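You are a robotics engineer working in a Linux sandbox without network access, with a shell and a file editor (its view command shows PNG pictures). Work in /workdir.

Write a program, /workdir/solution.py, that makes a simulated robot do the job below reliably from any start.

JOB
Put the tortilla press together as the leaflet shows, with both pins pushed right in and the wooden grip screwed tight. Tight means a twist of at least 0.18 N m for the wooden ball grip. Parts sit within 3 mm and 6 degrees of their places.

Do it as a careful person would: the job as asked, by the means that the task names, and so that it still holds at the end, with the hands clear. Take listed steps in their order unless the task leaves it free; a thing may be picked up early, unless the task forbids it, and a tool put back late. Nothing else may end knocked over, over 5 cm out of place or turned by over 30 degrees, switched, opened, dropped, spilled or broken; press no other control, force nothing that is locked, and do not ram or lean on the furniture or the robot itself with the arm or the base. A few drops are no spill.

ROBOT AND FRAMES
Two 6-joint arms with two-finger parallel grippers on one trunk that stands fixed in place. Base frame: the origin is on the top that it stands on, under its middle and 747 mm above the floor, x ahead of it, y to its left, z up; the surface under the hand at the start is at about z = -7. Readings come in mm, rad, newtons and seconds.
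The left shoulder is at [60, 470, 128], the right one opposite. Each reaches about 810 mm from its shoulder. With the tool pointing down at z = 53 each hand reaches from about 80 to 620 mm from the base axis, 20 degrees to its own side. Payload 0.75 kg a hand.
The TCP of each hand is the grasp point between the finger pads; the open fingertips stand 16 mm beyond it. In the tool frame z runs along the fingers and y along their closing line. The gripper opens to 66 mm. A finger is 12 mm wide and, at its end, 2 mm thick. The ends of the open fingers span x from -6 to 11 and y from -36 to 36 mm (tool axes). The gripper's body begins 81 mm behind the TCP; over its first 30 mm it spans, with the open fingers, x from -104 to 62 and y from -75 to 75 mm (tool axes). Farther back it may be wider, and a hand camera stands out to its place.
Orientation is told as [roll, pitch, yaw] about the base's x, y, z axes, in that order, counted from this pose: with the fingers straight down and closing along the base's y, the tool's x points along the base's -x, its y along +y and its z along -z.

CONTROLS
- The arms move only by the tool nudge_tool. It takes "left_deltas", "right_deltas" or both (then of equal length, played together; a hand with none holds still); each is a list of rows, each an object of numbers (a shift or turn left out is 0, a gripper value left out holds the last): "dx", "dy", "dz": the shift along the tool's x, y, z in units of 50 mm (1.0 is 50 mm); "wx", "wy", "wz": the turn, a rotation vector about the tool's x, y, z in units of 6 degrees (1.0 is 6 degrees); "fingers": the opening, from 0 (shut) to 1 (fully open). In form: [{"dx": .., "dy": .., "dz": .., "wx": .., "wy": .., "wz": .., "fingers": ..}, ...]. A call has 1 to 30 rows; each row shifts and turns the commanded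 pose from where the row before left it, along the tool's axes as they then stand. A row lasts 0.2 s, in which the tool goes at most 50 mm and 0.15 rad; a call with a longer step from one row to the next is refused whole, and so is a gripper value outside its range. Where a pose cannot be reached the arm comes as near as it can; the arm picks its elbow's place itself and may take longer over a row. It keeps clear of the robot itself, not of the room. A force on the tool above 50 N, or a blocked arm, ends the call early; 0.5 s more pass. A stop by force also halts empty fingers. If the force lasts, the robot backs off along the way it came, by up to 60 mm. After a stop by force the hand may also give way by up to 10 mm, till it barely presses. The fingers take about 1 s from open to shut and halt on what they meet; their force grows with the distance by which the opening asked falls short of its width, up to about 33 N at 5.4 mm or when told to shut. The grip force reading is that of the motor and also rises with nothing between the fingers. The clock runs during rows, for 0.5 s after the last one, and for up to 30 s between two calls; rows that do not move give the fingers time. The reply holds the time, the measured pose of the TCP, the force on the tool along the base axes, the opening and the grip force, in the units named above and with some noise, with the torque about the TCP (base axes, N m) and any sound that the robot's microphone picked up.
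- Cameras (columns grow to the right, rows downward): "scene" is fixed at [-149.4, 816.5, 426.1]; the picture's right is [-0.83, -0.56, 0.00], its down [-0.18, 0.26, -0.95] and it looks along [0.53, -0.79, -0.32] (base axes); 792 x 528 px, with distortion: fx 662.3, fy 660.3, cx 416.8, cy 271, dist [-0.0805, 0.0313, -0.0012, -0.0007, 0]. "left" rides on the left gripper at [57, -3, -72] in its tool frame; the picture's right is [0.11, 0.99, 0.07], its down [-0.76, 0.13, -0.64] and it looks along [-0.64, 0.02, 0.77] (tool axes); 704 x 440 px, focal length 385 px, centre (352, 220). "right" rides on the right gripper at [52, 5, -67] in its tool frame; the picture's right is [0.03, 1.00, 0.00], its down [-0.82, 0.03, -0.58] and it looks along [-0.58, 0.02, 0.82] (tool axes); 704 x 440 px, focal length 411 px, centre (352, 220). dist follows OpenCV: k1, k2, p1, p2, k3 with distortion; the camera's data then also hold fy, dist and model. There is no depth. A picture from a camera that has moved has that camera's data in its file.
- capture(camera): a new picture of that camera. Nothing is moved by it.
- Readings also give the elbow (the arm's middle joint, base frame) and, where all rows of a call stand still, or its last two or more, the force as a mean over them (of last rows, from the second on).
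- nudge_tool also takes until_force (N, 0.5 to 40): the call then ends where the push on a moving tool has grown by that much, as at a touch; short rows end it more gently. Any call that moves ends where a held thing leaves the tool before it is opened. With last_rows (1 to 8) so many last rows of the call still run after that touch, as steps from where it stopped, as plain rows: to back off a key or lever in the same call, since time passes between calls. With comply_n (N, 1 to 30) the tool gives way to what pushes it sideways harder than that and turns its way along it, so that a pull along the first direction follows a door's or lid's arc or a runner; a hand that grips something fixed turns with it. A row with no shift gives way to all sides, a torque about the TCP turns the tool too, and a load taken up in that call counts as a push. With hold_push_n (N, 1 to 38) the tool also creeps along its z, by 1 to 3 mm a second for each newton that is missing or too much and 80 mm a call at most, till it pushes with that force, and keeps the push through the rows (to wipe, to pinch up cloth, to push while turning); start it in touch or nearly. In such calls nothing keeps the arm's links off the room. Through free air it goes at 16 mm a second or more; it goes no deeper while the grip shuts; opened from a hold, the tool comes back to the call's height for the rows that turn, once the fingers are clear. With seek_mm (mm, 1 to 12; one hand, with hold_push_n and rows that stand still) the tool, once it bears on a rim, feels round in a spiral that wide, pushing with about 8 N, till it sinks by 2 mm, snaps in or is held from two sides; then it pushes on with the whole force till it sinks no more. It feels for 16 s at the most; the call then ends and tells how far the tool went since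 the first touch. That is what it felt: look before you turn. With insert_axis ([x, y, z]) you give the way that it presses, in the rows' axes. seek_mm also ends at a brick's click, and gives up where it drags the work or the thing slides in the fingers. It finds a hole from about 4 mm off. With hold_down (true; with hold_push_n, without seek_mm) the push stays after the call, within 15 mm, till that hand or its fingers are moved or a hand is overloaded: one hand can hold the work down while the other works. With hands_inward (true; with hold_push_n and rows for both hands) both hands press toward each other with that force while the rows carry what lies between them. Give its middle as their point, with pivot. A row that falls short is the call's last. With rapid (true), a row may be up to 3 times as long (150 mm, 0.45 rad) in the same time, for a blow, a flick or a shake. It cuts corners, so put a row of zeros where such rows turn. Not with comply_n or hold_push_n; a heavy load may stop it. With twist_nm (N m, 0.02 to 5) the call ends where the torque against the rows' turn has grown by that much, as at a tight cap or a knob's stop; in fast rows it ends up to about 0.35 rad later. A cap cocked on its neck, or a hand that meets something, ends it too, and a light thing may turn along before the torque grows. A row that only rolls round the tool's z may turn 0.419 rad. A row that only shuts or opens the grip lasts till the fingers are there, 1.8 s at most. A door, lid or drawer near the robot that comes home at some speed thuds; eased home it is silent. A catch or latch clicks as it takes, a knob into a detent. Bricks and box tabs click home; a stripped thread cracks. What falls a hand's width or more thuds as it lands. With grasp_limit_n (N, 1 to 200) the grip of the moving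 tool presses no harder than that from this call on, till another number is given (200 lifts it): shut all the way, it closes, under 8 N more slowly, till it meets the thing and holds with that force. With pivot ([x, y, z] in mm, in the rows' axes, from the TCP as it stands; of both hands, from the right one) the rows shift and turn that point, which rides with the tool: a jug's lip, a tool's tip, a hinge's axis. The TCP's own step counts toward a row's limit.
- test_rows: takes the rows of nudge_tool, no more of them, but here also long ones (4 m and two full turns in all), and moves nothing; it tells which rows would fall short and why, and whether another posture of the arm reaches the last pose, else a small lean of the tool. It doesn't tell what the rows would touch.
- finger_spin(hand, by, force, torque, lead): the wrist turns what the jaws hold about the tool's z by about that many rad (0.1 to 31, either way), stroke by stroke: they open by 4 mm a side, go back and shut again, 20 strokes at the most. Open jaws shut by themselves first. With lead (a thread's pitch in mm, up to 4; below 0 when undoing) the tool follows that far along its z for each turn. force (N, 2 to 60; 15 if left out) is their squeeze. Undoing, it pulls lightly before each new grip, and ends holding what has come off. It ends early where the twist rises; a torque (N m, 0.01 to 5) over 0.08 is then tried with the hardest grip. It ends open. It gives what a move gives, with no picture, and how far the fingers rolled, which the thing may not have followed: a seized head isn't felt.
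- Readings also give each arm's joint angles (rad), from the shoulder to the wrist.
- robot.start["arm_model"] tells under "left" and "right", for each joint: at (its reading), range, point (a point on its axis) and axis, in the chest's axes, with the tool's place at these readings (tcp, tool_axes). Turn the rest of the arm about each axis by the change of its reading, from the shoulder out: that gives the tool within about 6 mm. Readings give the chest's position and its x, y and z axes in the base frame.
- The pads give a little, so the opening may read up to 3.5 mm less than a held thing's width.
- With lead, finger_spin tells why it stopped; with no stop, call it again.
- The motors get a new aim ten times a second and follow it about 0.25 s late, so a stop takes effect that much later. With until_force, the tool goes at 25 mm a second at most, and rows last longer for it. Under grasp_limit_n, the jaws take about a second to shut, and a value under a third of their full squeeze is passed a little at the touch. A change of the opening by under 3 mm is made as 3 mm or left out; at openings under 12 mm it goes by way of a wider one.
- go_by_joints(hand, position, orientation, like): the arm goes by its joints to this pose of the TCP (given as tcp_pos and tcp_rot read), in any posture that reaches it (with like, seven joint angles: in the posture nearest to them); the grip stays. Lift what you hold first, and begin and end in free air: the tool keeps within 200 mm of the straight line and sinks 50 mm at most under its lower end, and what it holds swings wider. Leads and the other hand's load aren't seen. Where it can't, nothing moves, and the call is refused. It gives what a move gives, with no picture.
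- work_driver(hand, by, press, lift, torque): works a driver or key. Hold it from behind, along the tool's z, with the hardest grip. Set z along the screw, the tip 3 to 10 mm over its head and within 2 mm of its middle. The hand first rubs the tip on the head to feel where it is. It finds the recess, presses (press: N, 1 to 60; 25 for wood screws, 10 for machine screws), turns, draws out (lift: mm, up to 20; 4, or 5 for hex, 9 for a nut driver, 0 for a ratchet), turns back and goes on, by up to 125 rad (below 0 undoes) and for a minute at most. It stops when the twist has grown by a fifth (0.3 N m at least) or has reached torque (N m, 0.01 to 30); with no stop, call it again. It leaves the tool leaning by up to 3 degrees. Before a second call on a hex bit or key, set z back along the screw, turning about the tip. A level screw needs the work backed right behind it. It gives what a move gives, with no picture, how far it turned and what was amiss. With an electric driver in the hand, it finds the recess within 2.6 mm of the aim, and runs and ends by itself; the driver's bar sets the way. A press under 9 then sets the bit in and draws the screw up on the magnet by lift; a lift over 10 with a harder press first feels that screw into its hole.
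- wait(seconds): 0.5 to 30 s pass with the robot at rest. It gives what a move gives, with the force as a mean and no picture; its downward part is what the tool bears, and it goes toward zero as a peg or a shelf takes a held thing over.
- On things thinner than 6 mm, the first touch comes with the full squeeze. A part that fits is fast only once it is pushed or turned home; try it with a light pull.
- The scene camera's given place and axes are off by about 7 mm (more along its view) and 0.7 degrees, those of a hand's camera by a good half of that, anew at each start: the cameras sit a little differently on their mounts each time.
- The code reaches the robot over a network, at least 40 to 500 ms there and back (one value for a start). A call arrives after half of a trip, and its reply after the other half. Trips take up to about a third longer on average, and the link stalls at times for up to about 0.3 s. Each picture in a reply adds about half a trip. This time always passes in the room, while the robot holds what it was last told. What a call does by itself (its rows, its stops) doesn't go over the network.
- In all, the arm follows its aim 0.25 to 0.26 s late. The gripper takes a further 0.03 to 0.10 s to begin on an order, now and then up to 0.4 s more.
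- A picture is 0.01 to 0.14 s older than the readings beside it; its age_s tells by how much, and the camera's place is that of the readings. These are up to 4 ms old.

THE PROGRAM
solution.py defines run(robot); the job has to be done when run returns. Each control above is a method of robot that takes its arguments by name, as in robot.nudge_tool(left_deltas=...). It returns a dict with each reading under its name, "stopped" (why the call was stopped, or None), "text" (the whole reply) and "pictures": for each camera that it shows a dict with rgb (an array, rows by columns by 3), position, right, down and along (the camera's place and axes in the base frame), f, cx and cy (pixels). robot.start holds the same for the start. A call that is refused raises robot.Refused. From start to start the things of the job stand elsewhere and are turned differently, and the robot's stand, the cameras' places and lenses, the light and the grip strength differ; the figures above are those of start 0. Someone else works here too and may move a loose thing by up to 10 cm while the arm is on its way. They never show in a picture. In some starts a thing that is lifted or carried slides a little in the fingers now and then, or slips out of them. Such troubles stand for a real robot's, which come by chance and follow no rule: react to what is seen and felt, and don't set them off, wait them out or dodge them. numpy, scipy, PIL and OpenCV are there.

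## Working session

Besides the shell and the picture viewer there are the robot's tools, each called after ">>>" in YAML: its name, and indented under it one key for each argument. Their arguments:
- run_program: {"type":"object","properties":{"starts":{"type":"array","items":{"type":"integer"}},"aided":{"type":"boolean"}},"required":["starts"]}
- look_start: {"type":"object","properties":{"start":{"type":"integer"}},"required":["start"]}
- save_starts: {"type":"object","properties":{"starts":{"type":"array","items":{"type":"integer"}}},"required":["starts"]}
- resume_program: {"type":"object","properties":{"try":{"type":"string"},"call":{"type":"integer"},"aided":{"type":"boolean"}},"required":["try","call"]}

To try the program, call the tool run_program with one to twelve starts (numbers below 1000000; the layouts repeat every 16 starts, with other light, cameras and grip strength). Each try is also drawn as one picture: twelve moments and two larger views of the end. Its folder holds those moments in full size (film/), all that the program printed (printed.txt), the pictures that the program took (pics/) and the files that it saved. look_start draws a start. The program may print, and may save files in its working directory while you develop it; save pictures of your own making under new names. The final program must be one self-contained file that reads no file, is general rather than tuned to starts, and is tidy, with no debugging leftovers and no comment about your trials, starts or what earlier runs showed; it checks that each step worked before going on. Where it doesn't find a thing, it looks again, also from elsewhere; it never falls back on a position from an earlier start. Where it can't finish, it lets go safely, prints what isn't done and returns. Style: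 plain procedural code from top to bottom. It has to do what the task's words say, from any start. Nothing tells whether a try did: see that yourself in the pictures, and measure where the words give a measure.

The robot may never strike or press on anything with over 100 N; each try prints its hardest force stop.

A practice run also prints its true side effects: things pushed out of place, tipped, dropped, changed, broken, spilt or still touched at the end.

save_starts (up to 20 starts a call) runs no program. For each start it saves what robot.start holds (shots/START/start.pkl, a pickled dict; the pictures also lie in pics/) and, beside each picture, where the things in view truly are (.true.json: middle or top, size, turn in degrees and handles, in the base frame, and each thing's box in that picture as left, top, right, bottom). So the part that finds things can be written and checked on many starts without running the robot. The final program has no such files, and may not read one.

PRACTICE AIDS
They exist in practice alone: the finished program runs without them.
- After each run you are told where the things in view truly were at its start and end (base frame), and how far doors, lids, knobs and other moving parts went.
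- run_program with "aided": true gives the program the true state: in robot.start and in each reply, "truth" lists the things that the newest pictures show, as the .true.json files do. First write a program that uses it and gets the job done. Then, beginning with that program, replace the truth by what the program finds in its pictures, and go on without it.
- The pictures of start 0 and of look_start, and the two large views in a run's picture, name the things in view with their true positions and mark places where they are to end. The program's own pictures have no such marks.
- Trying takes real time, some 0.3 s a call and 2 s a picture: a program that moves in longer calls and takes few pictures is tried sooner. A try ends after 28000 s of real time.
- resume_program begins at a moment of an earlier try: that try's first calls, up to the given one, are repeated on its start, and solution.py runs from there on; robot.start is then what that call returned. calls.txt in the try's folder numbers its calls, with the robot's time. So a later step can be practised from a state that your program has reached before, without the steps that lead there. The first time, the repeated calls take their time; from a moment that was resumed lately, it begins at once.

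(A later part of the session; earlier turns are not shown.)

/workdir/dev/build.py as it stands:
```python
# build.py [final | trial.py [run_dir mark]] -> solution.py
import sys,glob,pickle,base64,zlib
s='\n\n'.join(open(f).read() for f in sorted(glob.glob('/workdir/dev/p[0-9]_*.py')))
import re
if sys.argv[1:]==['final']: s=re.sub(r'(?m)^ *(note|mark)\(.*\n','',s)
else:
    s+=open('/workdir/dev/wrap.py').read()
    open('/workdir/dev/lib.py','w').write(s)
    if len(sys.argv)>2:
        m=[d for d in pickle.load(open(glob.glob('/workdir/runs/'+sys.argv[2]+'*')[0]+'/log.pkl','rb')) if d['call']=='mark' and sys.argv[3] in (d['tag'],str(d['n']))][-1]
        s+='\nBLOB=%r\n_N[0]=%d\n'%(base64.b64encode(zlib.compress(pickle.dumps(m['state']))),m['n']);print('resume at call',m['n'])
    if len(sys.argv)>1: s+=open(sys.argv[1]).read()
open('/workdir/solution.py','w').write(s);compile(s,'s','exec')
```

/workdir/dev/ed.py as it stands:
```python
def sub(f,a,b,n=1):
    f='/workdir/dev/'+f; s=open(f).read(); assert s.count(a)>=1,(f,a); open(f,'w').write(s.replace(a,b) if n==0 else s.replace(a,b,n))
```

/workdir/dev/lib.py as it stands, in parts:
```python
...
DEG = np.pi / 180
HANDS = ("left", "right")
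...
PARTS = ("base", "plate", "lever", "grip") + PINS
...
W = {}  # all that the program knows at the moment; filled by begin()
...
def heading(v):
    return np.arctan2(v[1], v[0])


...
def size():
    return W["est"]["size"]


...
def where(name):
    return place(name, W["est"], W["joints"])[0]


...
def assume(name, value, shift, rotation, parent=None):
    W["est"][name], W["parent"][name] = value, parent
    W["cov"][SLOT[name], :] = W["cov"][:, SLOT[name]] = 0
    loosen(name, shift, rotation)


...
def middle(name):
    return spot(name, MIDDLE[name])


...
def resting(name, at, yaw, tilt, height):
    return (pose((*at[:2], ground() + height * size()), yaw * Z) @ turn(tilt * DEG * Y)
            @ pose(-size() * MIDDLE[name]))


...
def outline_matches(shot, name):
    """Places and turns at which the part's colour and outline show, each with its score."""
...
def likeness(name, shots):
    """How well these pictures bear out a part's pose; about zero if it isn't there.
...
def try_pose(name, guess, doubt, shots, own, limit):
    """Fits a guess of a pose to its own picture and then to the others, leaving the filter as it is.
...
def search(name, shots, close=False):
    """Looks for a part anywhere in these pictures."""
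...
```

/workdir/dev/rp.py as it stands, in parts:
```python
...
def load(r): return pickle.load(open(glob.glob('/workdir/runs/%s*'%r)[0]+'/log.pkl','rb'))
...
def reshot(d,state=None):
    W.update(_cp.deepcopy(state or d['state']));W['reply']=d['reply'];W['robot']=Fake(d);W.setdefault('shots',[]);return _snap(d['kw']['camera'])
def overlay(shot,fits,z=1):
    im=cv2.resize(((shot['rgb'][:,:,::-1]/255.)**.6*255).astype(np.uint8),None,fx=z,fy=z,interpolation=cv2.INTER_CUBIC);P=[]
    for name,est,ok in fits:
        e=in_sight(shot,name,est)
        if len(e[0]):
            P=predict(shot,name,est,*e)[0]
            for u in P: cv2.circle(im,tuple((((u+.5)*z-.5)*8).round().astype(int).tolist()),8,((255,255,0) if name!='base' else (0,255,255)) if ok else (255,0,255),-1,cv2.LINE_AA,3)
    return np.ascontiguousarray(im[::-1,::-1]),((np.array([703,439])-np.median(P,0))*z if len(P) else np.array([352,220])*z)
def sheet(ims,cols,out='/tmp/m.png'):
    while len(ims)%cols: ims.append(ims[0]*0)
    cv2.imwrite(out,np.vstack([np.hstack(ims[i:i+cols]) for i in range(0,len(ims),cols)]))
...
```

View /tmp/m.png

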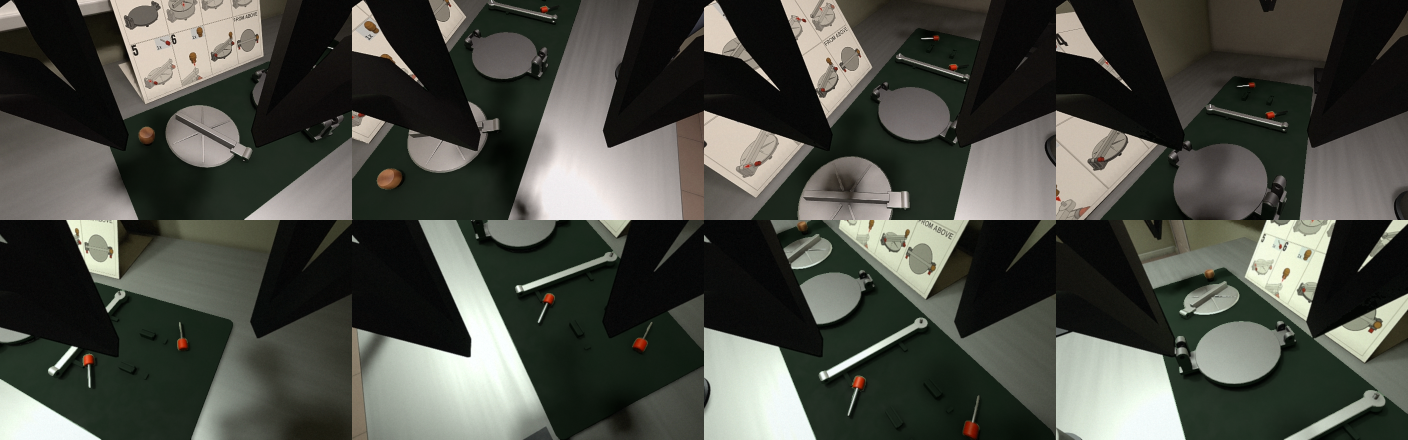

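```bash
cd /workdir/dev; cat > o_b.py <<'EOF'
from rp import *
import time
L=load(sys.argv[1]); C=[d for d in L if d['call']=='capture']
st=C[8]['state']
def rs(d):
    s=dict(st); s['joints']=d['state']['joints']; return reshot(d,s)
S=[rs(d) for d in C[:8]]
for shots in (S[4:],S[:4]):
    m=sorted([m for s in shots for m in outline_matches(s,'base')],key=lambda m:-m[0])
    for sc,at,yaw,s in m[:6]:
        r=[]
        for lim in (9,15,22,30,40):
          t=time.time()
          for i in range(2):
            T=resting('base',at,yaw+np.pi*i,0,18); up=abs(T[2,:3])
            p,est,_=try_pose('base',T,(30-25*up,.002+.2*up),shots,s,lim); r.append('%5.1f'%p)
            if p>3: best=est
          r.append('|')
        print('%.2f'%sc,at[:2],round(yaw/DEG),[k for k,x in enumerate(S) if x is s],*r)
    print(best['base'][:3,3],heading(best['base'][:3,0])/DEG,best['size'],best['left joints']*1e3,best['right joints']*1e3)
EOF
python3 o_b.py 054
```

```text
0.34 [325.  -32.5] 230 [7]   0.0   0.0 |   0.0   0.0 |   0.0   0.0 |   0.0   0.0 |   0.0   0.0 |
0.34 [322.5 -32.5] 45 [7]   0.0   0.0 |   0.0   0.0 |   0.0   0.0 |   0.0   0.0 |   0.0   0.0 |
0.33 [327.5   0. ] 245 [7]   0.0   0.0 |   0.0   0.0 |   0.0   0.0 |   0.0   0.0 |   0.0   0.0 |
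0.32 [327.5   0. ] 65 [7]   0.0   0.0 |   0.0   0.0 |   0.0   0.0 |   0.0   0.0 |   0.0   0.0 |
0.31 [322.5 -35. ] 100 [7]   0.0   0.0 |   0.0   0.0 |   0.0   0.0 |   0.0   0.0 |   0.0   0.0 |
0.31 [322.5 -35. ] 280 [7]   0.0   0.0 |   0.0   0.0 |   0.0   0.0 |   0.0   0.0 |   0.0   0.0 |Traceback (most recent call last):
  File "/workdir/dev/o_b.py", line 20, in <module>
    print(best['base'][:3,3],heading(best['base'][:3,0])/DEG,best['size'],best['left joints']*1e3,best['right joints']*1e3)
          ^^^^
NameError: name 'best' is not defined. Did you mean: 'est'?
```

```bash
cd /workdir/dev; cat > o_b.py <<'EOF'
from rp import *
import time
L=load(sys.argv[1]); C=[d for d in L if d['call']=='capture']
print([t for t in L[0]['start']['truth'] if 'base' in t['name']])
st=C[8]['state']
def rs(d):
    s=dict(st); s['joints']=d['state']['joints']; return reshot(d,s)
S=[rs(d) for d in C[:8]]
ims=[]
for k in (7,1,2,3):
    s=S[k]; m=max(outline_matches(s,'base'),key=lambda m:m[0])
    T=resting('base',m[1],m[2],0,18); assume('base',T,1,.1)
    ims.append(overlay(s,[('base',W['est'],1)])[0]); del W['est']['base']
sheet(ims,2)
EOF
python3 o_b.py 054
```

```text
[{'name': 'tortilla press base', 'centre': [327.0, 37.0, 34.0], 'size': [160.0, 220.0, 61.0], 'yaw': -104.0, 'tilt': 0, 'foot_top_z': [3.0, 65.0]}]
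```

View /tmp/m.png

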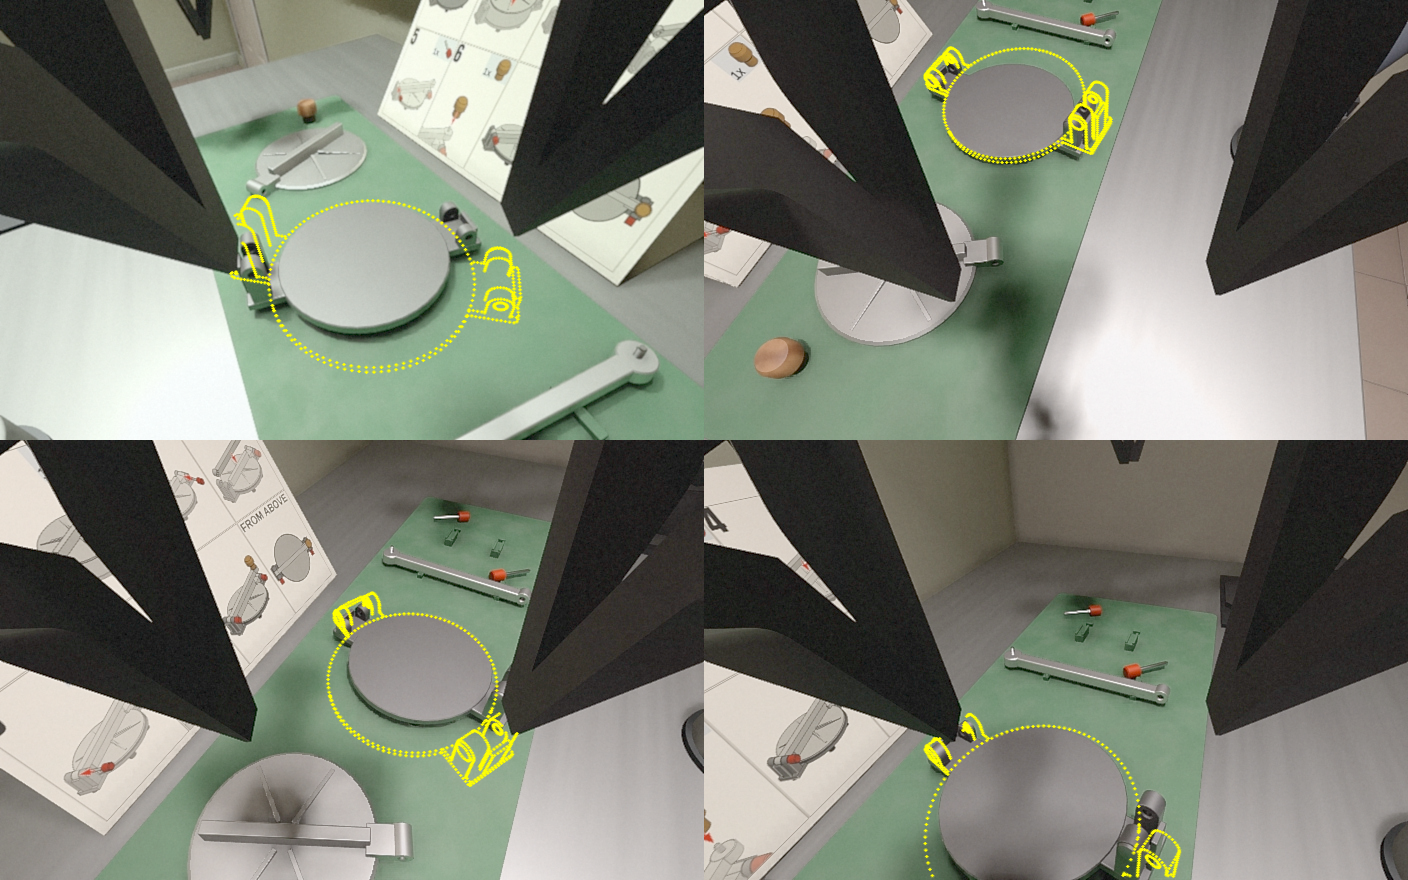

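```bash
cd /workdir/dev; cat > o_b.py <<'EOF'
from rp import *
import time,copy
L=load(sys.argv[1]); C=[d for d in L if d['call']=='capture']
st=C[8]['state']
def rs(d):
    s=dict(st); s['joints']=d['state']['joints']; return reshot(d,s)
S=[rs(d) for d in C[:8]]
for n in PARTS: W['est'].pop(n,None)
e0,c0=copy.deepcopy(W['est']),W['cov'].copy()
for hand,shots in (('right',S[4:]),('left',S[:4])):
    for bend in (-.12,-.1,-.08,-.06,-.04,-.02,0,.02,.04,.06,.08):
        W['est'],W['cov']=copy.deepcopy(e0),c0.copy(); W['est'][hand+' joints'][4]+=bend; t=time.time()
        sc=max([m[0] for s in shots for m in outline_matches(s,'base')],default=0)
        ok=search('base',shots)
        print(hand,bend,'%.2f'%sc,ok,'%.1fs'%(time.time()-t),*((middle('base'),'%.0f %.3f like %.1f'%(heading(where('base')[:3,0])/DEG,size(),likeness('base',shots)),W['est'][hand+' joints']*1e3) if ok else ()))
EOF
python3 o_b.py 054
cat > o_jd.py <<'EOF'
import glob,pickle,numpy as np,os
A=[]
for r in sorted(glob.glob('/workdir/runs/0[345]*')):
    if not os.path.exists(r+'/log.pkl'): continue
    L=pickle.load(open(r+'/log.pkl','rb')); e=L[-1]['state']['est']
    if 'base' in e and len(L)>100:
        for h in ('left','right'): q=e[h+' joints']; A.append((q[1]+q[2]+q[4],q[4],q[3],q[5],e['size']))
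A=np.array(A); np.set_printoptions(precision=3,suppress=True); print(len(A),A.mean(0),A.std(0)); print(np.percentile(A,(0,2,10,50,90,98,100),axis=0))
EOF
python3 o_jd.py
```

```text
right -0.12 0.69 True 2.8s [338.4  51.3  18.5] -102 1.002 like 27.7 [ -3.   -2.4  -0.4  66.5 -65.   -9.4]
right -0.1 0.62 True 2.8s [331.6  35.4  21.6] -102 0.969 like 34.2 [ -8.1 -12.5   5.6  70.2 -46.3 -12.2]
right -0.08 0.51 True 2.8s [329.1  33.8  22. ] -102 0.963 like 38.6 [ -7.4 -11.7   2.5  70.5 -39.  -11.8]
right -0.06 0.45 True 2.9s [327.7  35.1  21.6] -102 0.966 like 40.8 [ -6.2 -11.1   1.1  72.5 -37.2 -11.8]
right -0.04 0.42 True 2.8s [326.1  34.8  21.4] -102 0.962 like 43.4 [ -5.2  -8.   -1.4  72.4 -34.2 -12. ]
right -0.02 0.37 True 2.8s [326.7  35.1  21. ] -102 0.963 like 43.4 [ -5.3  -7.2  -3.1  72.3 -32.5 -11.2]
right 0 0.34 False 2.7s
right 0.02 0.33 False 2.4s
right 0.04 0.31 False 2.4s
right 0.06 0.00 False 2.1s
right 0.08 0.00 False 2.1s
left -0.12 0.67 True 3.0s [332.6  16.9  17.9] -105 1.008 like 7.3 [  3.6  -4.5  -0.1 -84.5 -45.6  88.5]
left -0.1 0.63 True 2.9s [332.   18.   18.2] -105 1.007 like 7.2 [  3.3  -5.9  -1.4 -83.9 -41.5  86.9]
left -0.08 0.61 True 2.8s [331.2  18.9  18.5] -105 1.007 like 7.5 [  3.   -7.1  -2.6 -83.7 -38.   85.8]
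left -0.06 0.55 True 3.1s [332.2  31.4  19.6] -106 0.994 like 11.4 [  3.9 -12.3  -2.8 -63.2 -16.1  94.9]
left -0.04 0.53 True 3.3s [327.5  33.1  18.8] -105 0.992 like 13.5 [  3.2 -13.1  -4.1 -67.4  -5.3  95.1]
left -0.02 0.48 False 2.7s
left 0 0.45 False 2.6s
left 0.02 0.40 False 2.8s
left 0.04 0.38 False 2.8s
left 0.06 0.38 False 2.8s
left 0.08 0.37 False 2.8s
266 [ 0.004  0.006 -0.001  0.     1.021] [0.026 0.024 0.036 0.044 0.036]
[[-0.047 -0.039 -0.099 -0.069  0.958]
 [-0.045 -0.034 -0.096 -0.064  0.959]
 [-0.026 -0.024 -0.032 -0.057  0.977]
 [-0.001  0.001 -0.005 -0.006  1.024]
 [ 0.037  0.036  0.047  0.077  1.072]
 [ 0.074  0.079  0.073  0.098  1.08 ]
 [ 0.08   0.082  0.074  0.103  1.085]]
```

```bash
cd /workdir/dev; python3 - <<'EOF'
from ed import sub
import inspect; print(inspect.getsource(sub))
EOF
grep -n -B2 -A22 "^def survey" p4_look.py; sed -n 1330,1826p /workdir/solution.py
```

```text
def sub(f,a,b,n=1):
    f='/workdir/dev/'+f; s=open(f).read(); assert s.count(a)>=1,(f,a); open(f,'w').write(s.replace(a,b) if n==0 else s.replace(a,b,n))

21-
22-
23:def survey():
24-    """Looks over the whole table with both hands, and learns how their cameras sit."""
25-    shots = {}
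26-    for hand in HANDS:
27-        shots[hand] = [wide_look(hand, *view) for view in WIDE_VIEWS]
28-        for shot in shots[hand]:
29-            see(shot, hand)
30-        learn_colours(hand, shots[hand])
31-        park(hand)
32-    find_board(shots["left"] + shots["right"])
33-    search("base", shots["right"]) or search("base", shots["left"])
34-    for name in PARTS[1:]:
35-        glimpse(name, shots[OWNER[name]])
36-    for hand in HANDS[::-1]:
37-        locate("base", hand)
38-    find_board(shots["left"] + shots["right"])
39-
40-
41-def look_around(name, hand):
42-    """Takes wide views until the part shows. Each call goes on with other views than the last."""
43-    rounds = list(product((hand, OTHER[hand]), (WIDE_VIEWS, MORE_VIEWS)))
44-    for _ in rounds:
45-        eye, views = rounds[W["rounds"] % len(rounds)]
    return hand_of(name)


def let_go(hand):
    """Opens the fingers, if they hold a part, and lifts the hand clear."""
    if hand in W["held"]:
        name, width = W["held"].pop(hand)
        attach(name, "base" if engaged(name) else None)
        loosen(name, 2, SLANT[name] + 0.03 * Z)
        fingers(hand, width + 14)
    move(hand, raised(where(hand), 45), 12)


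def see_again(name, shots, shift, swing):
    """Fits a part of the press anew, which may have shifted and swung round by about that much."""
    loosen(name, shift, swing * Z)
    return any([see(shot, name) for shot in shots])


def watch(name, shift=0.4, swing=0.015, both=False):
    """Measures the held part and the press, with its hand's camera or with both."""
    hand = hand_of(name)
    loosen_in_hand(name, shift, swing)
    shots = [snap(eye) for eye in ((OTHER[hand], hand) if both else (hand,))]
    held, base = see_held(name, shots), see_again("base", shots, (shift, shift, 0), swing / 3)
    if name == "lever":
        see(shots[-1], "plate")
    return held and (see_again("lever", shots, 0.2, swing / 2) if name == "grip" else base)


def look_on(name, hand, inward):
    """Brings the free hand's camera to where it sees the held part meet the press, looking toward
    the middle of the press by that share."""
    target = spot("base", TALL_HINGE + STUD_TOP * Y if name == "grip" else HINGE[name] + 5 * Z)
    ahead = unit(target - SHOULDER[hand])
    if name == "grip":
        aim_camera(hand, target, heading(ahead), 22 * DEG, 240, 55)
    else:
        aim_camera(hand, target, heading(ahead + inward * unit(middle("base") - target)), 42 * DEG, 210)


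def bring(name, offset):
    """Carries the held part to that offset from its place, following the press if it has been moved."""
    eye = OTHER[hand_of(name)]
    for _ in range(3):
        travel(name, seat(name) @ offset)
        if name not in PINS:
            look_on(name, eye, -0.3)
        if watch(name, 2, 0.05, name not in PINS):
            return
        locate("base", eye)
        park(eye)
        if awkwardness(base_state()[None], obstacles(*PARTS), name)[0] > 25:
            break
    raise Setback("the base isn't where it was")


def lower_between_ears(name):
    """Brings the held part's eye down between its ears, aiming a little to either side if it lands
    on one. Gives how far aside it went in."""
    eye, over = size() * EYE[name], size() * OVER_EARS
    for aside in (0, 0, -1.4, 1.4, -2.8, 2.8):
        goal = seat(name) @ pose(aside * X)
        move(name, raised(goal, over), 6)
        settle(name, raised(goal, over), eye, (0.5, 1.2, 1.8))
        settle(name, raised(goal, 8), eye, (0.5, 1.2, 3.5), 3)
        watch(name, 0.6, 0.04, True)
        if between_ears(name):
            return aside
    raise Setback(f"the {name} doesn't go between its ears")


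def set_down(name, aside):
    """Lays the held part on the press, with its eye by the stop behind the ears."""
    hand, goal = hand_of(name), seat(name) @ pose(aside * X)
    move(name, raised(goal, 4), 3)
    settle(name, goal @ pose((0, TOWARD_STOP[name], 1.5)), size() * EYE[name], (1.5, 0.7, 1.5), 6)
    ease(hand)
    if name == "lever" and miss(name)[2] < 5.5:
        bear(hand, -3.5 * goal[:3, 1])
        ease(hand)
    let_go(hand)


def lies_right(name, shots):
    """Measures the plate or the lever on the base, where it can swing a little to either side."""
    attach(name, "base")
    guesses = [W["est"][name]] + [pose(size() * HINGE[name], swing * DEG * Z) @ pose(-size() * EYE[name])
                                  for swing in (-5, -2.5, 0, 2.5, 5)]
    doubt = (1.5, 1.5, 0.5), (0.005, SLANT[name] / 2, 0.018), "base"
    proof, W["est"], W["cov"] = max((try_pose(name, T, doubt, shots, own, 25)
                                     for T, own in product(guesses, shots)), key=itemgetter(0))
    askew = length(rotation_of(inv(seat(name)) @ where(name)))
    return proof > 0 and (abs(miss(name)) < LEEWAY[name]).all() and askew < 5 * DEG


def on_top(name):
    """Whether no later part has been fitted yet."""
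    return not W["fitted"] & set(STEPS[STEPS.index(name) + 1:])


def inspect_press(hand):
    """Measures the base, and checks that what lies on it without a pin hasn't shifted."""
    shots = locate("base", hand)
    for name in ("lever", "plate"):
        if name in W["fitted"] and not lies_right(name, shots) and on_top(name) and not engaged(name):
            W["fitted"].remove(name)
            raise Setback(f"the {name} has shifted")


def lay(name):
    hand = take(name)
    if not engaged(name):
        bring(name, pose((size() * OVER_EARS + 12) * Z))
    look_on(name, OTHER[hand], 0.8)
    watch(name, 0.3, 0.01, True)
    set_down(name, 0 if between_ears(name) else lower_between_ears(name))
    shots = [snap(eye) for eye in (OTHER[hand], hand)]
    see_again("base", shots, 0.3, 0.003)
    if not lies_right(name, shots):
        raise Setback(f"the {name} doesn't lie in its place")


# ---------------------------------------------------------------- making room and reach

# For each step, the point of the base that the hand works at, and how far from its shoulder it may be.
REACH = {"plate": (ZERO, 560), "first pin": (LOW_HINGE + 33 * X, 590), "lever": (ZERO, 560),
         "second pin": (TALL_HINGE + 33 * X, 590), "grip": (TALL_HINGE + STUD_TOP, 547)}
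NEAREST = 120  # a hand has room to work from this far ahead of the trunk
FEET_RADIUS = 85


def base_state():
    T = where("base")
    return np.array([*T[:2, 3], heading(T[:3, 0])])


def in_base_axes(states, points):
    """The points' level coordinates in the axes of a base at each of the states (x, y, yaw)."""
    turned = ((points[:, 0] - states[:, :1] + 1j * (points[:, 1] - states[:, 1:2]))
              * np.exp(-1j * states[:, 2:])) / size()
    return turned.real, turned.imag


def crowding(states, posts):
    """By how many mm a base at each of the states is too near to other parts or the board's edge."""
    x, y = in_base_axes(states, posts)
    gap = np.minimum(np.hypot(x, y) - 81, np.hypot(x, abs(y) - 92) - 30).min(1, initial=99)
    beyond = abs(apply(inv(W["board"]), states * [1, 1, 0])[:, :2]) + 95 * size() - W["board size"]
    return 2 * ((8 - gap).clip(0) + beyond.clip(0).sum(1))


def awkwardness(states, posts, name):
    """By how many mm reach and room fall short for fitting a part. A pin has to go in along the
    arm's reach, where the arm pushes well and gives way sideways. The ears that take the plate
    or the lever must not face away from the hand that looks on."""
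    point, reach = REACH[name]
    shoulder = in_base_axes(states, SHOULDER[worker(name)][None])
    x, y = shoulder[0][:, 0] - point[0], shoulder[1][:, 0] - point[1]
    short = (size() * np.hypot(x, y) - reach).clip(0)
    short += (NEAREST - states[:, 0] + size() * point[1] * np.sin(states[:, 2])).clip(0)
    if name in PINS:
        short += 2 * (abs(np.arctan2(y, x)) / DEG - 12).clip(0)
    if name in EYE:
        x, y = in_base_axes(states, SHOULDER[OTHER[worker(name)]][None])
        short += 2 * (abs(np.arctan2(x, y * np.sign(HINGE[name][1])))[:, 0] / DEG - 132).clip(0)
    if name in ("first pin", "grip"):
        turned = states[:, 2] - heading(W["board"][:3, 0])
        ahead = apply(inv(W["board"]), states * [1, 1, 0])[:, 0] - size() * point[1] * np.sin(turned)
        short += 0.7 * (ahead + 30 - W["board size"][0]).clip(0)
    if name == "first pin":
        x, y = in_base_axes(states, posts[posts[:, 2] > ground() + 12])
        short += np.minimum(45 - abs(x - 68), 28 - abs(y - point[1])).max(1, initial=0)
    return short


def slide_path(change):
    """The base's states along a steady turn about one point, from where it is now."""
    angles = np.linspace(0, change[2] + 1e-6, 9)
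    shifts = complex(*change[:2]) * np.expm1(1j * angles) / np.expm1(1j * angles[-1])
    return base_state() + np.c_[shifts.real, shifts.imag, angles]


def skid(changes, handle):
    """By how many mm each slide strays from how the base would trail after the handle by itself.
    That much the fingers have to force, which twists the handle out of them."""
    angles = changes[:, 2] + 1e-6
    pull = changes @ [1, 1j, 0] * 1j * angles / np.expm1(1j * angles) * np.exp(-1j * base_state()[2])
    return (abs(pull.real + FEET_RADIUS ** 2 * angles / handle[1])
            - 0.25 * np.hypot(abs(pull), FEET_RADIUS * angles)).clip(0)


def drawbacks(states, posts, steps):
    return crowding(states, posts) + sum(weight * awkwardness(states, posts, name)
                                         for weight, name in zip((1.5, 0.5, 0.5, 0.5), steps))


def best_slide(handle, posts, steps):
    changes = np.mgrid[-160:161:10, -200:201:10, -175:180:5].reshape(3, -1).T * [1, 1, DEG]
    effort = 3 * skid(changes, handle) + 0.05 * np.linalg.norm(changes * [1, 1, 80], axis=1)
    likely = np.argsort(effort + drawbacks(base_state() + changes, posts[:0], steps))[:3000]
    costs = effort[likely] + drawbacks(base_state() + changes[likely], posts, steps)
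    paths = [(costs[i], slide_path(changes[likely[i]])) for i in np.argsort(costs)[:600]]
    return min(paths, key=lambda path: path[0] + crowding(path[1][1:], posts).max())[1]


def plan_slide(posts, steps, gain):
    """The part, hand, grasp, width and path for the slide that best suits the steps to come, by a
    free pair of ears or by the pinned lever. None if no slide brings that gain."""
    handles = [("base", 49, HINGE[pin] + Z - X) for pin in PINS if not engaged(pin)]
    handles += [("lever", 13.2, np.array([0, 65, 53]))] * engaged("second pin")
    plans = [(drawbacks(base_state()[None], posts, steps)[0] - gain, None)]
    for name, width, handle in handles:
        states = best_slide(handle, posts, steps)
        path = [pose((x, y, ground()), yaw * Z) for x, y, yaw in states]
        for hand, yaw, pitch in product(HANDS, (90, -90), (0, 20, -20)):
            hold = grasp(handle, yaw, pitch)
            strains = [strain(hand, T @ hold, min(66, width + 20), posts) for T in path]
            flips = abs(np.diff([joints_for(hand, T @ hold)[5] for T in path[:1] + path])) > 2
            costs = drawbacks(states, posts, steps) + 25 * np.maximum.accumulate(strains + 99 * flips) ** 2
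            stretch = max(0, length(spot("base", handle) - SHOULDER[hand]) - 530)
            plans += [(costs[end] + (abs(pitch) + stretch + 54 - handle[2]) / 5,
                       (name, hand, hold, width, path[1:end + 1])) for end in range(2, 9)]
    return min(plans, key=itemgetter(0))[1]


def steady_board(hand, path):
    """Presses on a bare spot of the board, well away from the path of the press."""
    x, y, _ = apply(W["board"], (-30, SIDE[hand] * (W["board size"][1] - 70), 0))
    shot = wide_look(hand, x, abs(y), -30, 70)
    plain = shot["tensor"][..., 3] < 4 * np.median(shot["tensor"][..., 3])
    green = np.uint8(from_above(shot, coloured(shot, "green") & plain, ground()) > 0.5)
    bare = CELL * cv2.distanceTransform(cv2.medianBlur(green, 3), cv2.DIST_L2, 5)
    posts, plans = obstacles()[::2], []
    for i, j in 5 * np.argwhere(bare[::5, ::5] > 12):
        at = GRID[i, j] + ground() * Z
        T = pose(at, heading(at - SHOULDER[hand]) * Z) @ turn(np.pi * Y) @ pose(-FINGERTIP)
        apart = min(length(at - stop[:3, 3]) for stop in path)
        plans.append((2 * min(bare[i, j], 35) + min(gap_to(posts, at[None], 0), 65) + min(apart, 260)
                      - 30 * strain(hand, T, 4, posts) - 0.02 * length(at - SHOULDER[hand]), T))
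    if not plans:
        raise Setback("there is no bare spot to hold the board at")
    goal = max(plans, key=itemgetter(0))[1]
    press_on(hand, goal, (ZERO, 10), (ZERO, 16), (ZERO, 18))


def slide_base(name, hand, hold, width, path):
    """Slides the press along the path, by a grasp on the base or on the lever, while the other hand
    holds the board. The lever has to take up the play of its hinge first."""
    hinge = inv(where("base")) @ seat(name) if name == "lever" else np.eye(4)
    hold = inv(hinge) @ hold
    aside = apply(inv(where("base")) @ path[-1] @ hinge, hold[:3, 3])[0]
    grasped = hinge @ turn(-np.clip(aside / 60, -0.08, 0.08) * (name == "lever") * Z) @ hold
    park(hand)
    steady_board(OTHER[hand], path)
    close_on(name, hand, hold, width)
    for T in path + path[-1:]:
        guide(hand, T @ grasped, 2 * Z, 1.5, 8)
        if abs(opening(hand) - size() * width) > 5:
            break
    ease(hand)
    T = where(hand) @ inv(grasped)
    assume("base", pose((*T[:2, 3], ground()), heading(T[:3, 0]) * Z), (8, 8, 1), SLANT["base"] + 0.08 * Z)
    fingers(hand, size() * width + 20)
    let_go(hand)
    ease(OTHER[hand])
    let_go(OTHER[hand])
    locate("base", hand)
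    inspect_press(OTHER[hand])


def make_room(name):
    """Slides the press over the board until the hands have reach and room to fit this part. Before
    the lever covers the last free ears, the steps after it count too. True if a hand had to move."""
    steps = [step for step in STEPS if step not in W["fitted"]]
    loose = [part for part in steps if not engaged(part)
             and not (part in W["est"] and length((middle(part) - middle("base"))[:2]) < 70)]
    for count in range(5):
        if all(awkwardness(base_state()[None], part_points(loose), step)[0] < 12 + 50 * engaged(name)
               for step in steps[:3 if name == "lever" else 1]):
            return count > 0
        for part in EYE:
            if part in loose and part != name and not count:
                locate(part, taker(part))
        plan = plan_slide(part_points(loose)[::2], steps, 5 + 6 * count)
        if not plan:
            break
        slide_base(*plan)
    return True


def straighten(name, within):
    """Swings the pinned plate or lever into line with the base. False if it is in line already.
    A lever that has slid off the plate's rib is lifted back on to it."""
    point = np.array((0, -25, 24) if name == "plate" else (0, 155, 1.5))
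    aside, _, above = apply(inv(seat(name)), spot(name, point)) - size() * point
    if abs(aside) < within:
        return False
    hand, hold = min(product(HANDS, [grasp(point, yaw, 0) for yaw in (90, -90)]),
                     key=lambda g: strain(g[0], where(name) @ g[1], 30, obstacles(*PARTS)))
    park(OTHER[hand])
    in_hand = close_on(name, hand, hold, 14.5, gap=16 if name == "plate" else 7)
    goal = seat(name) @ inv(in_hand)
    if name == "lever" and above < -2:
        for height, sideways in ((4, 40), (4, 2), (1, 2)):
            settle(hand, raised(goal, height), PAD, (4, sideways, 2), 5)
    settle(hand, goal, PAD, (4, 0.5, 4), 8)
    ease(hand)
    fingers(hand, 36)
    let_go(hand)
    assume(name, inv(where("base")) @ seat(name), 1, 0.015, "base")
    return True


def line_up():
    """Takes up the play of the hinges, so that plate and lever lie along the middle of the base."""
    for within in (1.7, 1.7, 1.9, 2.1, 2.3, 2.3):
        inspect_press("right")
        if not (straighten("lever", 6) or straighten("plate", within) or straighten("lever", within)):
            return
    raise Setback("the plate and the lever don't stay in line")


# ---------------------------------------------------------------- the pins

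# Where the free hand may press on the plate, between its ribs; y runs toward the pin's hinge.
HOLD_DOWN_SPOTS = ((-35, 44), (-45, 38), (-52, 14), (-52, -14))


def pin_pose(name, out, roll=0):
    """A pin on its hinge's axis, that far short of being right in."""
    return seat(name) @ pose(-out * X, roll * DEG * X)


def feed(name, depth, aim):
    """Feeds the held pin's tip along a line to that depth. It never draws back to correct the
    aim, since the joints lose their way when they turn back."""
    for _ in range(10):
        x, y, z = miss(name) + shaft() * X - aim
        if x > depth or force(hand_of(name)) @ seat(name)[:3, 0] < -15:
            return
        step = 2.5 if not -5 < x < 0 or max(abs(y), abs(z)) < 0.8 else max(0, -z)
        settle(name, pin_pose(name, shaft() - x - step) @ pose(aim), size() * PIN_TIP, (0.5, 0.7, 0.7), 1)


def enter_hinge(name, roll):
    """Aims the held pin's tip at the hole, and a little around it if it meets the rim."""
    bring(name, pose((-shaft() - 20, 0, 3), roll * DEG * X))
    for y, z in ((0, 0.4), (0, 1.3), (0, -0.6), (-0.8, 0.4), (0.8, 0.4), (0, 2.2), (0, 0.4), (0, -1.5)):
        move(name, pin_pose(name, shaft() + 15, roll), 5)
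        feed(name, -7.5, (0, y, z))
        watch(name, 0.4, 0.08)
        feed(name, 3.5, (0, y, z))
        seen = watch(name, 1.2, 0.04)
        if seen and engaged(name, 2.5):
            return
    raise Setback(f"the {name} doesn't find its hole")


def watch_in_bore(name):
    """Measures the press and the held pin, knowing that the pin's shaft runs through the near ear."""
    shot = snap(hand_of(name))
    seen = see_again("base", [shot], (1.5, 1.5, 0), 0.013)
    loosen_in_hand(name, 1.5, 0.04)
    if miss(name)[0] + shaft() > 5:
        (pin, pin_basis), (base, base_basis) = (place(part, W["est"], W["joints"]) for part in (name, "base"))
        mouth = spot("base", HINGE[name] + EAR_FACE * X)
        pairs = list(product((apply(pin, apply(inv(pin), mouth) * X), spot(name, PIN_TIP)), base[:3, 1:3].T))
        jacobian = np.array([[*d, *np.cross(p, d)] for p, d in pairs]) @ (pin_basis - base_basis)
        change, W["cov"] = weigh(jacobian, np.array([(mouth - p) @ d for p, d in pairs]), 1 / 0.5 ** 2)
        W["est"] = corrected(W["est"], change)
    return see_held(name, [shot]) and seen


def hold_down(name, newtons):
    """Presses on the plate with the free hand, as near to the pin's hinge as there is room: first
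    toward the plate's stop, then down and against the pin."""
    hand, plans = OTHER[hand_of(name)], []
    nearer = pose(miss(name)[0] * seat(name)[:3, 0])
    for (x, y), swing, pitch in product(HOLD_DOWN_SPOTS, range(-50, 51, 10), (35, 42)):
        at = spot("base", (x, y * np.sign(HINGE[name][1]), 30))
        T = (pose(at, (heading(at - SHOULDER[hand]) + swing * DEG) * Z)
             @ turn((180 - pitch) * DEG * Y) @ pose(-FINGERTIP))
        plans.append((min(100 * joint_margin(hand, T), 15) + 0.15 * y - 0.01 * abs(swing)
                      + min(room_for(hand, T, 0), room_for(hand, nearer @ T, 0), 12), T))
    goal = max(plans, key=itemgetter(0))[1]
    x, y = where("base")[:3, :2].T
    press_on(hand, goal, (3 * y, 18), (x, 30), (4 * x, newtons))


def draw_out(name, roll):
    """Draws the held pin out of its hinge. False if it sits too tight to come."""
    for _ in range(5):
        before = -miss(name)[0]
        if before > shaft() + 3:
            return True
        move(name, pin_pose(name, before + 20, roll), 4)
        watch(name, 3, 0.06)
        if -miss(name)[0] < before + 5:
            break
    ease(hand_of(name))
    return not engaged(name)


def push_home(name, roll):
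    """Pushes the pin on until its head meets the ear. If it sits so tight that it takes the press
    along, the other hand holds the press. If it sticks half way, it is drawn out again.
    The soft arm sinks as it falls behind its command, so it is lifted by as much."""
    hand, presses, stalls, lag = hand_of(name), 0, 0, 0
    stood = base_state()
    for _ in range(50):
        before = -miss(name)[0]
        step = min(before + 3, 4 if stalls or before > shaft() - 18 else 6.5)
        guide(name, pin_pose(name, before - step, roll), 1.2 * (Y + Z), 0.6 * lag, 3)
        seen = watch_in_bore(name)
        out, push = -miss(name)[0], -force(hand) @ seat(name)[:3, 0]
        lag = np.clip(step - before + out, 0, 4)
        stalls = stalls + 1 if before - out < 1 or not seen else 0
        moved = base_state() - stood
        dragged = abs(wrap(moved[2])) > 2 * DEG or length(moved[:2]) > 6
        stuck = push > 40 or stalls > 8 or (presses and dragged and stalls > 2)
        seated = seen and out < 1.6 and stalls + (before < 0.5) > bool(presses)
        if seated or stuck or abs(miss(name)[1]) > 4:
            break
        unheld = not presses or (presses == 1 and force(OTHER[hand])[2] < 15)
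        if unheld and out > 1.6 and (stalls > 1 or dragged):
            hold_down(name, 38 - 4 * presses)
            watch_in_bore(name)
            presses, stalls, stood = presses + 1, 0, base_state()
    home = engaged(name) and out < 10
    ease(hand)
    stays_in = bool(home or not draw_out(name, roll))
    if presses:
        ease(OTHER[hand])
    for arm in [hand] * stays_in + [OTHER[hand]] * bool(presses):
        let_go(arm)
    return home


def check_pin(name):
    """Looks from above whether the pin's head is against the ear."""
    assume(name, inv(where("base")) @ seat(name), (3, 0.3, 0.3), 0.01, "base")
    hand = taker(name)
    park(OTHER[hand])
    loosen("base", (2, 2, 0), 0.02 * Z)
    for swing in (35, -35):
        target = spot(name, 15 * X)
        shot = look(hand, target, heading(target - SHOULDER[hand]) + swing * DEG, 62 * DEG, 185)
        if see(shot, "base") and see(shot, name):
            if -1.6 < miss(name)[0] < 3:
                return
    W["fitted"].discard(name)
    raise Setback(f"the {name} isn't right in")


def set_pin(name):
    loose = not engaged(name)
    hand = take(name)
    roll = min((0, 15, -15, 30, -30), key=lambda roll: abs(roll) / 40 + strain(
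        hand, tool_for(name, pin_pose(name, 0, roll)), 17, obstacles(*PARTS)))
    if loose and not engaged(name):
        enter_hinge(name, roll)
    if not push_home(name, roll):
        if on_top(name):
            W["fitted"].remove(STEPS[STEPS.index(name) - 1])
        raise Setback(f"the {name} doesn't go through its hinge")
    check_pin(name)


# ---------------------------------------------------------------- the grip

STROKE_END = 2.3  # how far the wrist rolls to either side
TIGHT = 0.18  # N m


def lower_on_stud():
    hand, top = hand_of("grip"), size() * (STUD_TOP[2] - BOSS_TOP)
    roll = joints_for(hand, tool_for("grip", seat("grip")))[5]
    bring("grip", pose((top + 12) * Z, roll * Z))
    for _ in range(6):
        move("grip", raised(seat("grip"), top + 6), 5)
        settle("grip", raised(seat("grip"), top + 4), ZERO, (1.5, 1.5, 2), 6)
        watch("grip", both=True)
        settle("grip", raised(seat("grip"), top + 2), ZERO, (0.7, 0.7, 1.5))
        for height in (top - 2, top - 5, top - 8):
            settle("grip", raised(seat("grip"), height), ZERO, (0.8, 0.8, 1.2), 2)
        seen = watch("grip", 0.8, 0.04, True)
        if seen and engaged("grip", 3):
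            return
    raise Setback("the grip doesn't go on the stud")


def roll_wrist(hand, by, step=0.4, **options):
    count = max(1, int(np.ceil(abs(by) / step)))
    W["aim"][hand] = W["aim"][hand] + by * np.r_[ZERO, Z]
    return nudge(hand, [{"wz": float(by / count / (6 * DEG))}] * count, **options)
```

```bash
cd /workdir/dev; python3 - <<'EOF'
from ed import sub
sub('p4_look.py','''def survey():
''','''def first_sight_of_base(shots):
    """Looks for the base, allowing for wrists that are bent more or less than is thought."""
    for bend, hand in product((0, -0.045, 0.045), HANDS[::-1]):
        W["est"][hand + " joints"][4] += bend
        if search("base", shots[hand]):
            return
        W["est"][hand + " joints"][4] -= bend


def survey():
''')
sub('p4_look.py','''    search("base", shots["right"]) or search("base", shots["left"])
''','''    first_sight_of_base(shots)
''')
EOF
python3 build.py
```

```text
(no output)
```

>>> run_program:
  starts: [328,329,344,345,360,361]
  aided: true

```text
start 328: the program ran to its end; ended at 1151 s after 588 calls; force stops 0; side effects: none; picture: runs/055_start328/film.png
truly, at the start (base frame, mm): tortilla press base middle [327.0, 37.0, 34.0], turned -104.0 degrees; press top plate middle [355.0, 254.0, 15.0], turned 113.0 degrees; hinge pin middle [262.0, -190.0, 12.0], turned 39.0 degrees; press lever middle [339.0, -144.0, 22.0], turned -96.0 degrees; hinge pin middle [386.0, -318.0, 12.0], turned -153.0 degrees; wooden ball grip middle [410.0, 366.0, 21.0], turned -96.0 degrees; green drying board middle [333.0, 22.0, 6.0], turned -93.0 degrees; tortilla press leaflet middle [602.0, 109.0, 126.0], turned -91.0 degrees
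truly, at the end (base frame, mm): tortilla press base middle [283.0, 41.0, 34.0], turned -97.0 degrees; press top plate middle [296.0, 39.0, 35.0], turned -97.0 degrees; hinge pin middle [377.0, 19.0, 31.0], turned -97.0 degrees; press lever middle [289.0, 41.0, 59.0], turned -97.0 degrees; hinge pin middle [188.0, 41.0, 56.0], turned -96.0 degrees; wooden ball grip middle [385.0, 30.0, 79.0], turned 57.0 degrees; green drying board middle [334.0, 23.0, 6.0], turned -92.0 degrees; tortilla press leaflet middle [602.0, 109.0, 126.0], turned -91.0 degrees
Setback: the first pin is no longer where it was.
Setback: the second pin isn't right in.
The tortilla press is put together.

start 329: the program ran to its end; ended at 1554 s after 948 calls; force stops 0; side effects: none; picture: runs/055_start329/film.png
truly, at the start (base frame, mm): tortilla press base middle [274.0, -59.0, 40.0], turned -93.0 degrees; press top plate middle [243.0, 132.0, 21.0], turned -118.0 degrees; hinge pin middle [341.0, -281.0, 18.0], turned -8.0 degrees; press lever middle [319.0, -216.0, 28.0], turned 103.0 degrees; hinge pin middle [391.0, -363.0, 18.0], turned 20.0 degrees; wooden ball grip middle [147.0, 276.0, 27.0], turned 23.0 degrees; window sash middle [641.0, 589.0, 574.0], turned to 0.0 degrees (shut 0.0, open 80.0)
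truly, at the end (base frame, mm): tortilla press base middle [263.0, 14.0, 40.0], turned -82.0 degrees; press top plate middle [277.0, 17.0, 41.0], turned -82.0 degrees; hinge pin middle [169.0, -10.0, 63.0], turned -82.0 degrees; press lever middle [269.0, 16.0, 66.0], turned -82.0 degrees; hinge pin middle [361.0, 17.0, 38.0], turned -83.0 degrees; wooden ball grip middle [366.0, 30.0, 86.0], turned -116.0 degrees; green drying board middle [277.0, -58.0, 12.0], turned -78.0 degrees
truly, parts that move: window sash turns from 0 (shut) to 80 (open) degrees: 0 at the start, 0 to 0 on the way, 0 at the end
Setback: the plate has slipped from the fingers.
Setback: the first pin doesn't go through its hinge.
Setback: the first pin doesn't go through its hinge.
Setback: the plate has slipped from the fingers.
The tortilla press is put together.

start 344: the program ran to its end; ended at 868 s after 547 calls; force stops 0; side effects: none; picture: runs/055_start344/film.png
truly, at the start (base frame, mm): tortilla press base middle [327.0, 37.0, 34.0], turned -104.0 degrees; press top plate middle [355.0, 254.0, 15.0], turned 113.0 degrees; hinge pin middle [262.0, -189.0, 12.0], turned 39.0 degrees; press lever middle [339.0, -143.0, 22.0], turned -96.0 degrees; hinge pin middle [386.0, -318.0, 12.0], turned -153.0 degrees; wooden ball grip middle [410.0, 366.0, 21.0], turned -96.0 degrees; green drying board middle [333.0, 22.0, 6.0], turned -92.0 degrees; tortilla press leaflet middle [602.0, 110.0, 126.0], turned -91.0 degrees
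truly, at the end (base frame, mm): tortilla press base middle [285.0, 41.0, 34.0], turned -95.0 degrees; press top plate middle [298.0, 41.0, 35.0], turned -96.0 degrees; hinge pin middle [189.0, 39.0, 56.0], turned -95.0 degrees; press lever middle [291.0, 41.0, 59.0], turned -95.0 degrees; wooden ball grip middle [387.0, 33.0, 79.0], turned 55.0 degrees; green drying board middle [336.0, 29.0, 6.0], turned -92.0 degrees; tortilla press leaflet middle [602.0, 110.0, 126.0], turned -91.0 degrees
Setback: the grip is no longer where it was.
The tortilla press is put together.

start 345: the program ran to its end; ended at 1286 s after 739 calls; force stops 0; side effects: none; picture: runs/055_start345/film.png
truly, at the start (base frame, mm): tortilla press base middle [274.0, -59.0, 40.0], turned -93.0 degrees; press top plate middle [243.0, 132.0, 21.0], turned -118.0 degrees; hinge pin middle [341.0, -281.0, 18.0], turned -8.0 degrees; press lever middle [319.0, -216.0, 28.0], turned 103.0 degrees; hinge pin middle [391.0, -363.0, 18.0], turned 20.0 degrees; wooden ball grip middle [147.0, 276.0, 27.0], turned 23.0 degrees; window sash middle [641.0, 589.0, 574.0], turned to 0.0 degrees (shut 0.0, open 80.0); green drying board middle [276.0, -60.0, 12.0], turned -78.0 degrees
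truly, at the end (base frame, mm): tortilla press base middle [258.0, -18.0, 40.0], turned -89.0 degrees; press top plate middle [272.0, -18.0, 41.0], turned -89.0 degrees; hinge pin middle [161.0, -30.0, 63.0], turned -90.0 degrees; press lever middle [264.0, -17.0, 66.0], turned -89.0 degrees; wooden ball grip middle [362.0, -15.0, 86.0], turned -122.0 degrees; green drying board middle [293.0, -59.0, 12.0], turned -79.0 degrees
truly, parts that move: window sash turns from 0 (shut) to 80 (open) degrees: 0 at the start, 0 to 0 on the way, 0 at the end
Setback: the plate has slipped from the fingers.
Setback: the plate has slipped from the fingers.
Setback: the grip doesn't screw tight.
The tortilla press is put together.

start 360: the program ran to its end; ended at 1155 s after 701 calls; force stops 0; side effects: none; picture: runs/055_start360/film.png
truly, at the start (base frame, mm): tortilla press base middle [327.0, 37.0, 34.0], turned -104.0 degrees; press top plate middle [355.0, 254.0, 15.0], turned 113.0 degrees; hinge pin middle [262.0, -190.0, 12.0], turned 39.0 degrees; press lever middle [339.0, -144.0, 22.0], turned -96.0 degrees; hinge pin middle [386.0, -318.0, 12.0], turned -153.0 degrees; wooden ball grip middle [410.0, 366.0, 21.0], turned -96.0 degrees; green drying board middle [333.0, 22.0, 6.0], turned -93.0 degrees; tortilla press leaflet middle [602.0, 109.0, 126.0], turned -91.0 degrees
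truly, at the end (base frame, mm): tortilla press base middle [290.0, 49.0, 34.0], turned -94.0 degrees; press top plate middle [304.0, 47.0, 35.0], turned -94.0 degrees; hinge pin middle [195.0, 45.0, 56.0], turned -94.0 degrees; press lever middle [296.0, 49.0, 59.0], turned -94.0 degrees; hinge pin middle [385.0, 32.0, 31.0], turned -94.0 degrees; wooden ball grip middle [393.0, 42.0, 79.0], turned 56.0 degrees; green drying board middle [335.0, 23.0, 6.0], turned -92.0 degrees; tortilla press leaflet middle [602.0, 109.0, 126.0], turned -91.0 degrees
Setback: the grip is no longer where it was.
The tortilla press is put together.

start 361: the program ran to its end; ended at 1057 s after 556 calls; force stops 0; side effects: none; picture: runs/055_start361/film.png
truly, at the start (base frame, mm): tortilla press base middle [274.0, -59.0, 40.0], turned -93.0 degrees; press top plate middle [243.0, 132.0, 21.0], turned -118.0 degrees; hinge pin middle [341.0, -281.0, 18.0], turned -8.0 degrees; press lever middle [319.0, -216.0, 28.0], turned 103.0 degrees; hinge pin middle [391.0, -363.0, 18.0], turned 20.0 degrees; wooden ball grip middle [147.0, 276.0, 27.0], turned 23.0 degrees; window sash middle [641.0, 589.0, 574.0], turned to 0.0 degrees (shut 0.0, open 80.0)
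truly, at the end (base frame, mm): tortilla press base middle [262.0, 23.0, 40.0], turned -87.0 degrees; press top plate middle [276.0, 24.0, 41.0], turned -87.0 degrees; hinge pin middle [167.0, 7.0, 63.0], turned -87.0 degrees; press lever middle [268.0, 24.0, 66.0], turned -86.0 degrees; wooden ball grip middle [366.0, 31.0, 86.0], turned -90.0 degrees; green drying board middle [278.0, -58.0, 12.0], turned -77.0 degrees
truly, parts that move: window sash turns from 0 (shut) to 80 (open) degrees: 0 at the start, 0 to 0 on the way, 0 at the end
Setback: the first pin isn't right in.
The tortilla press is put together.
```

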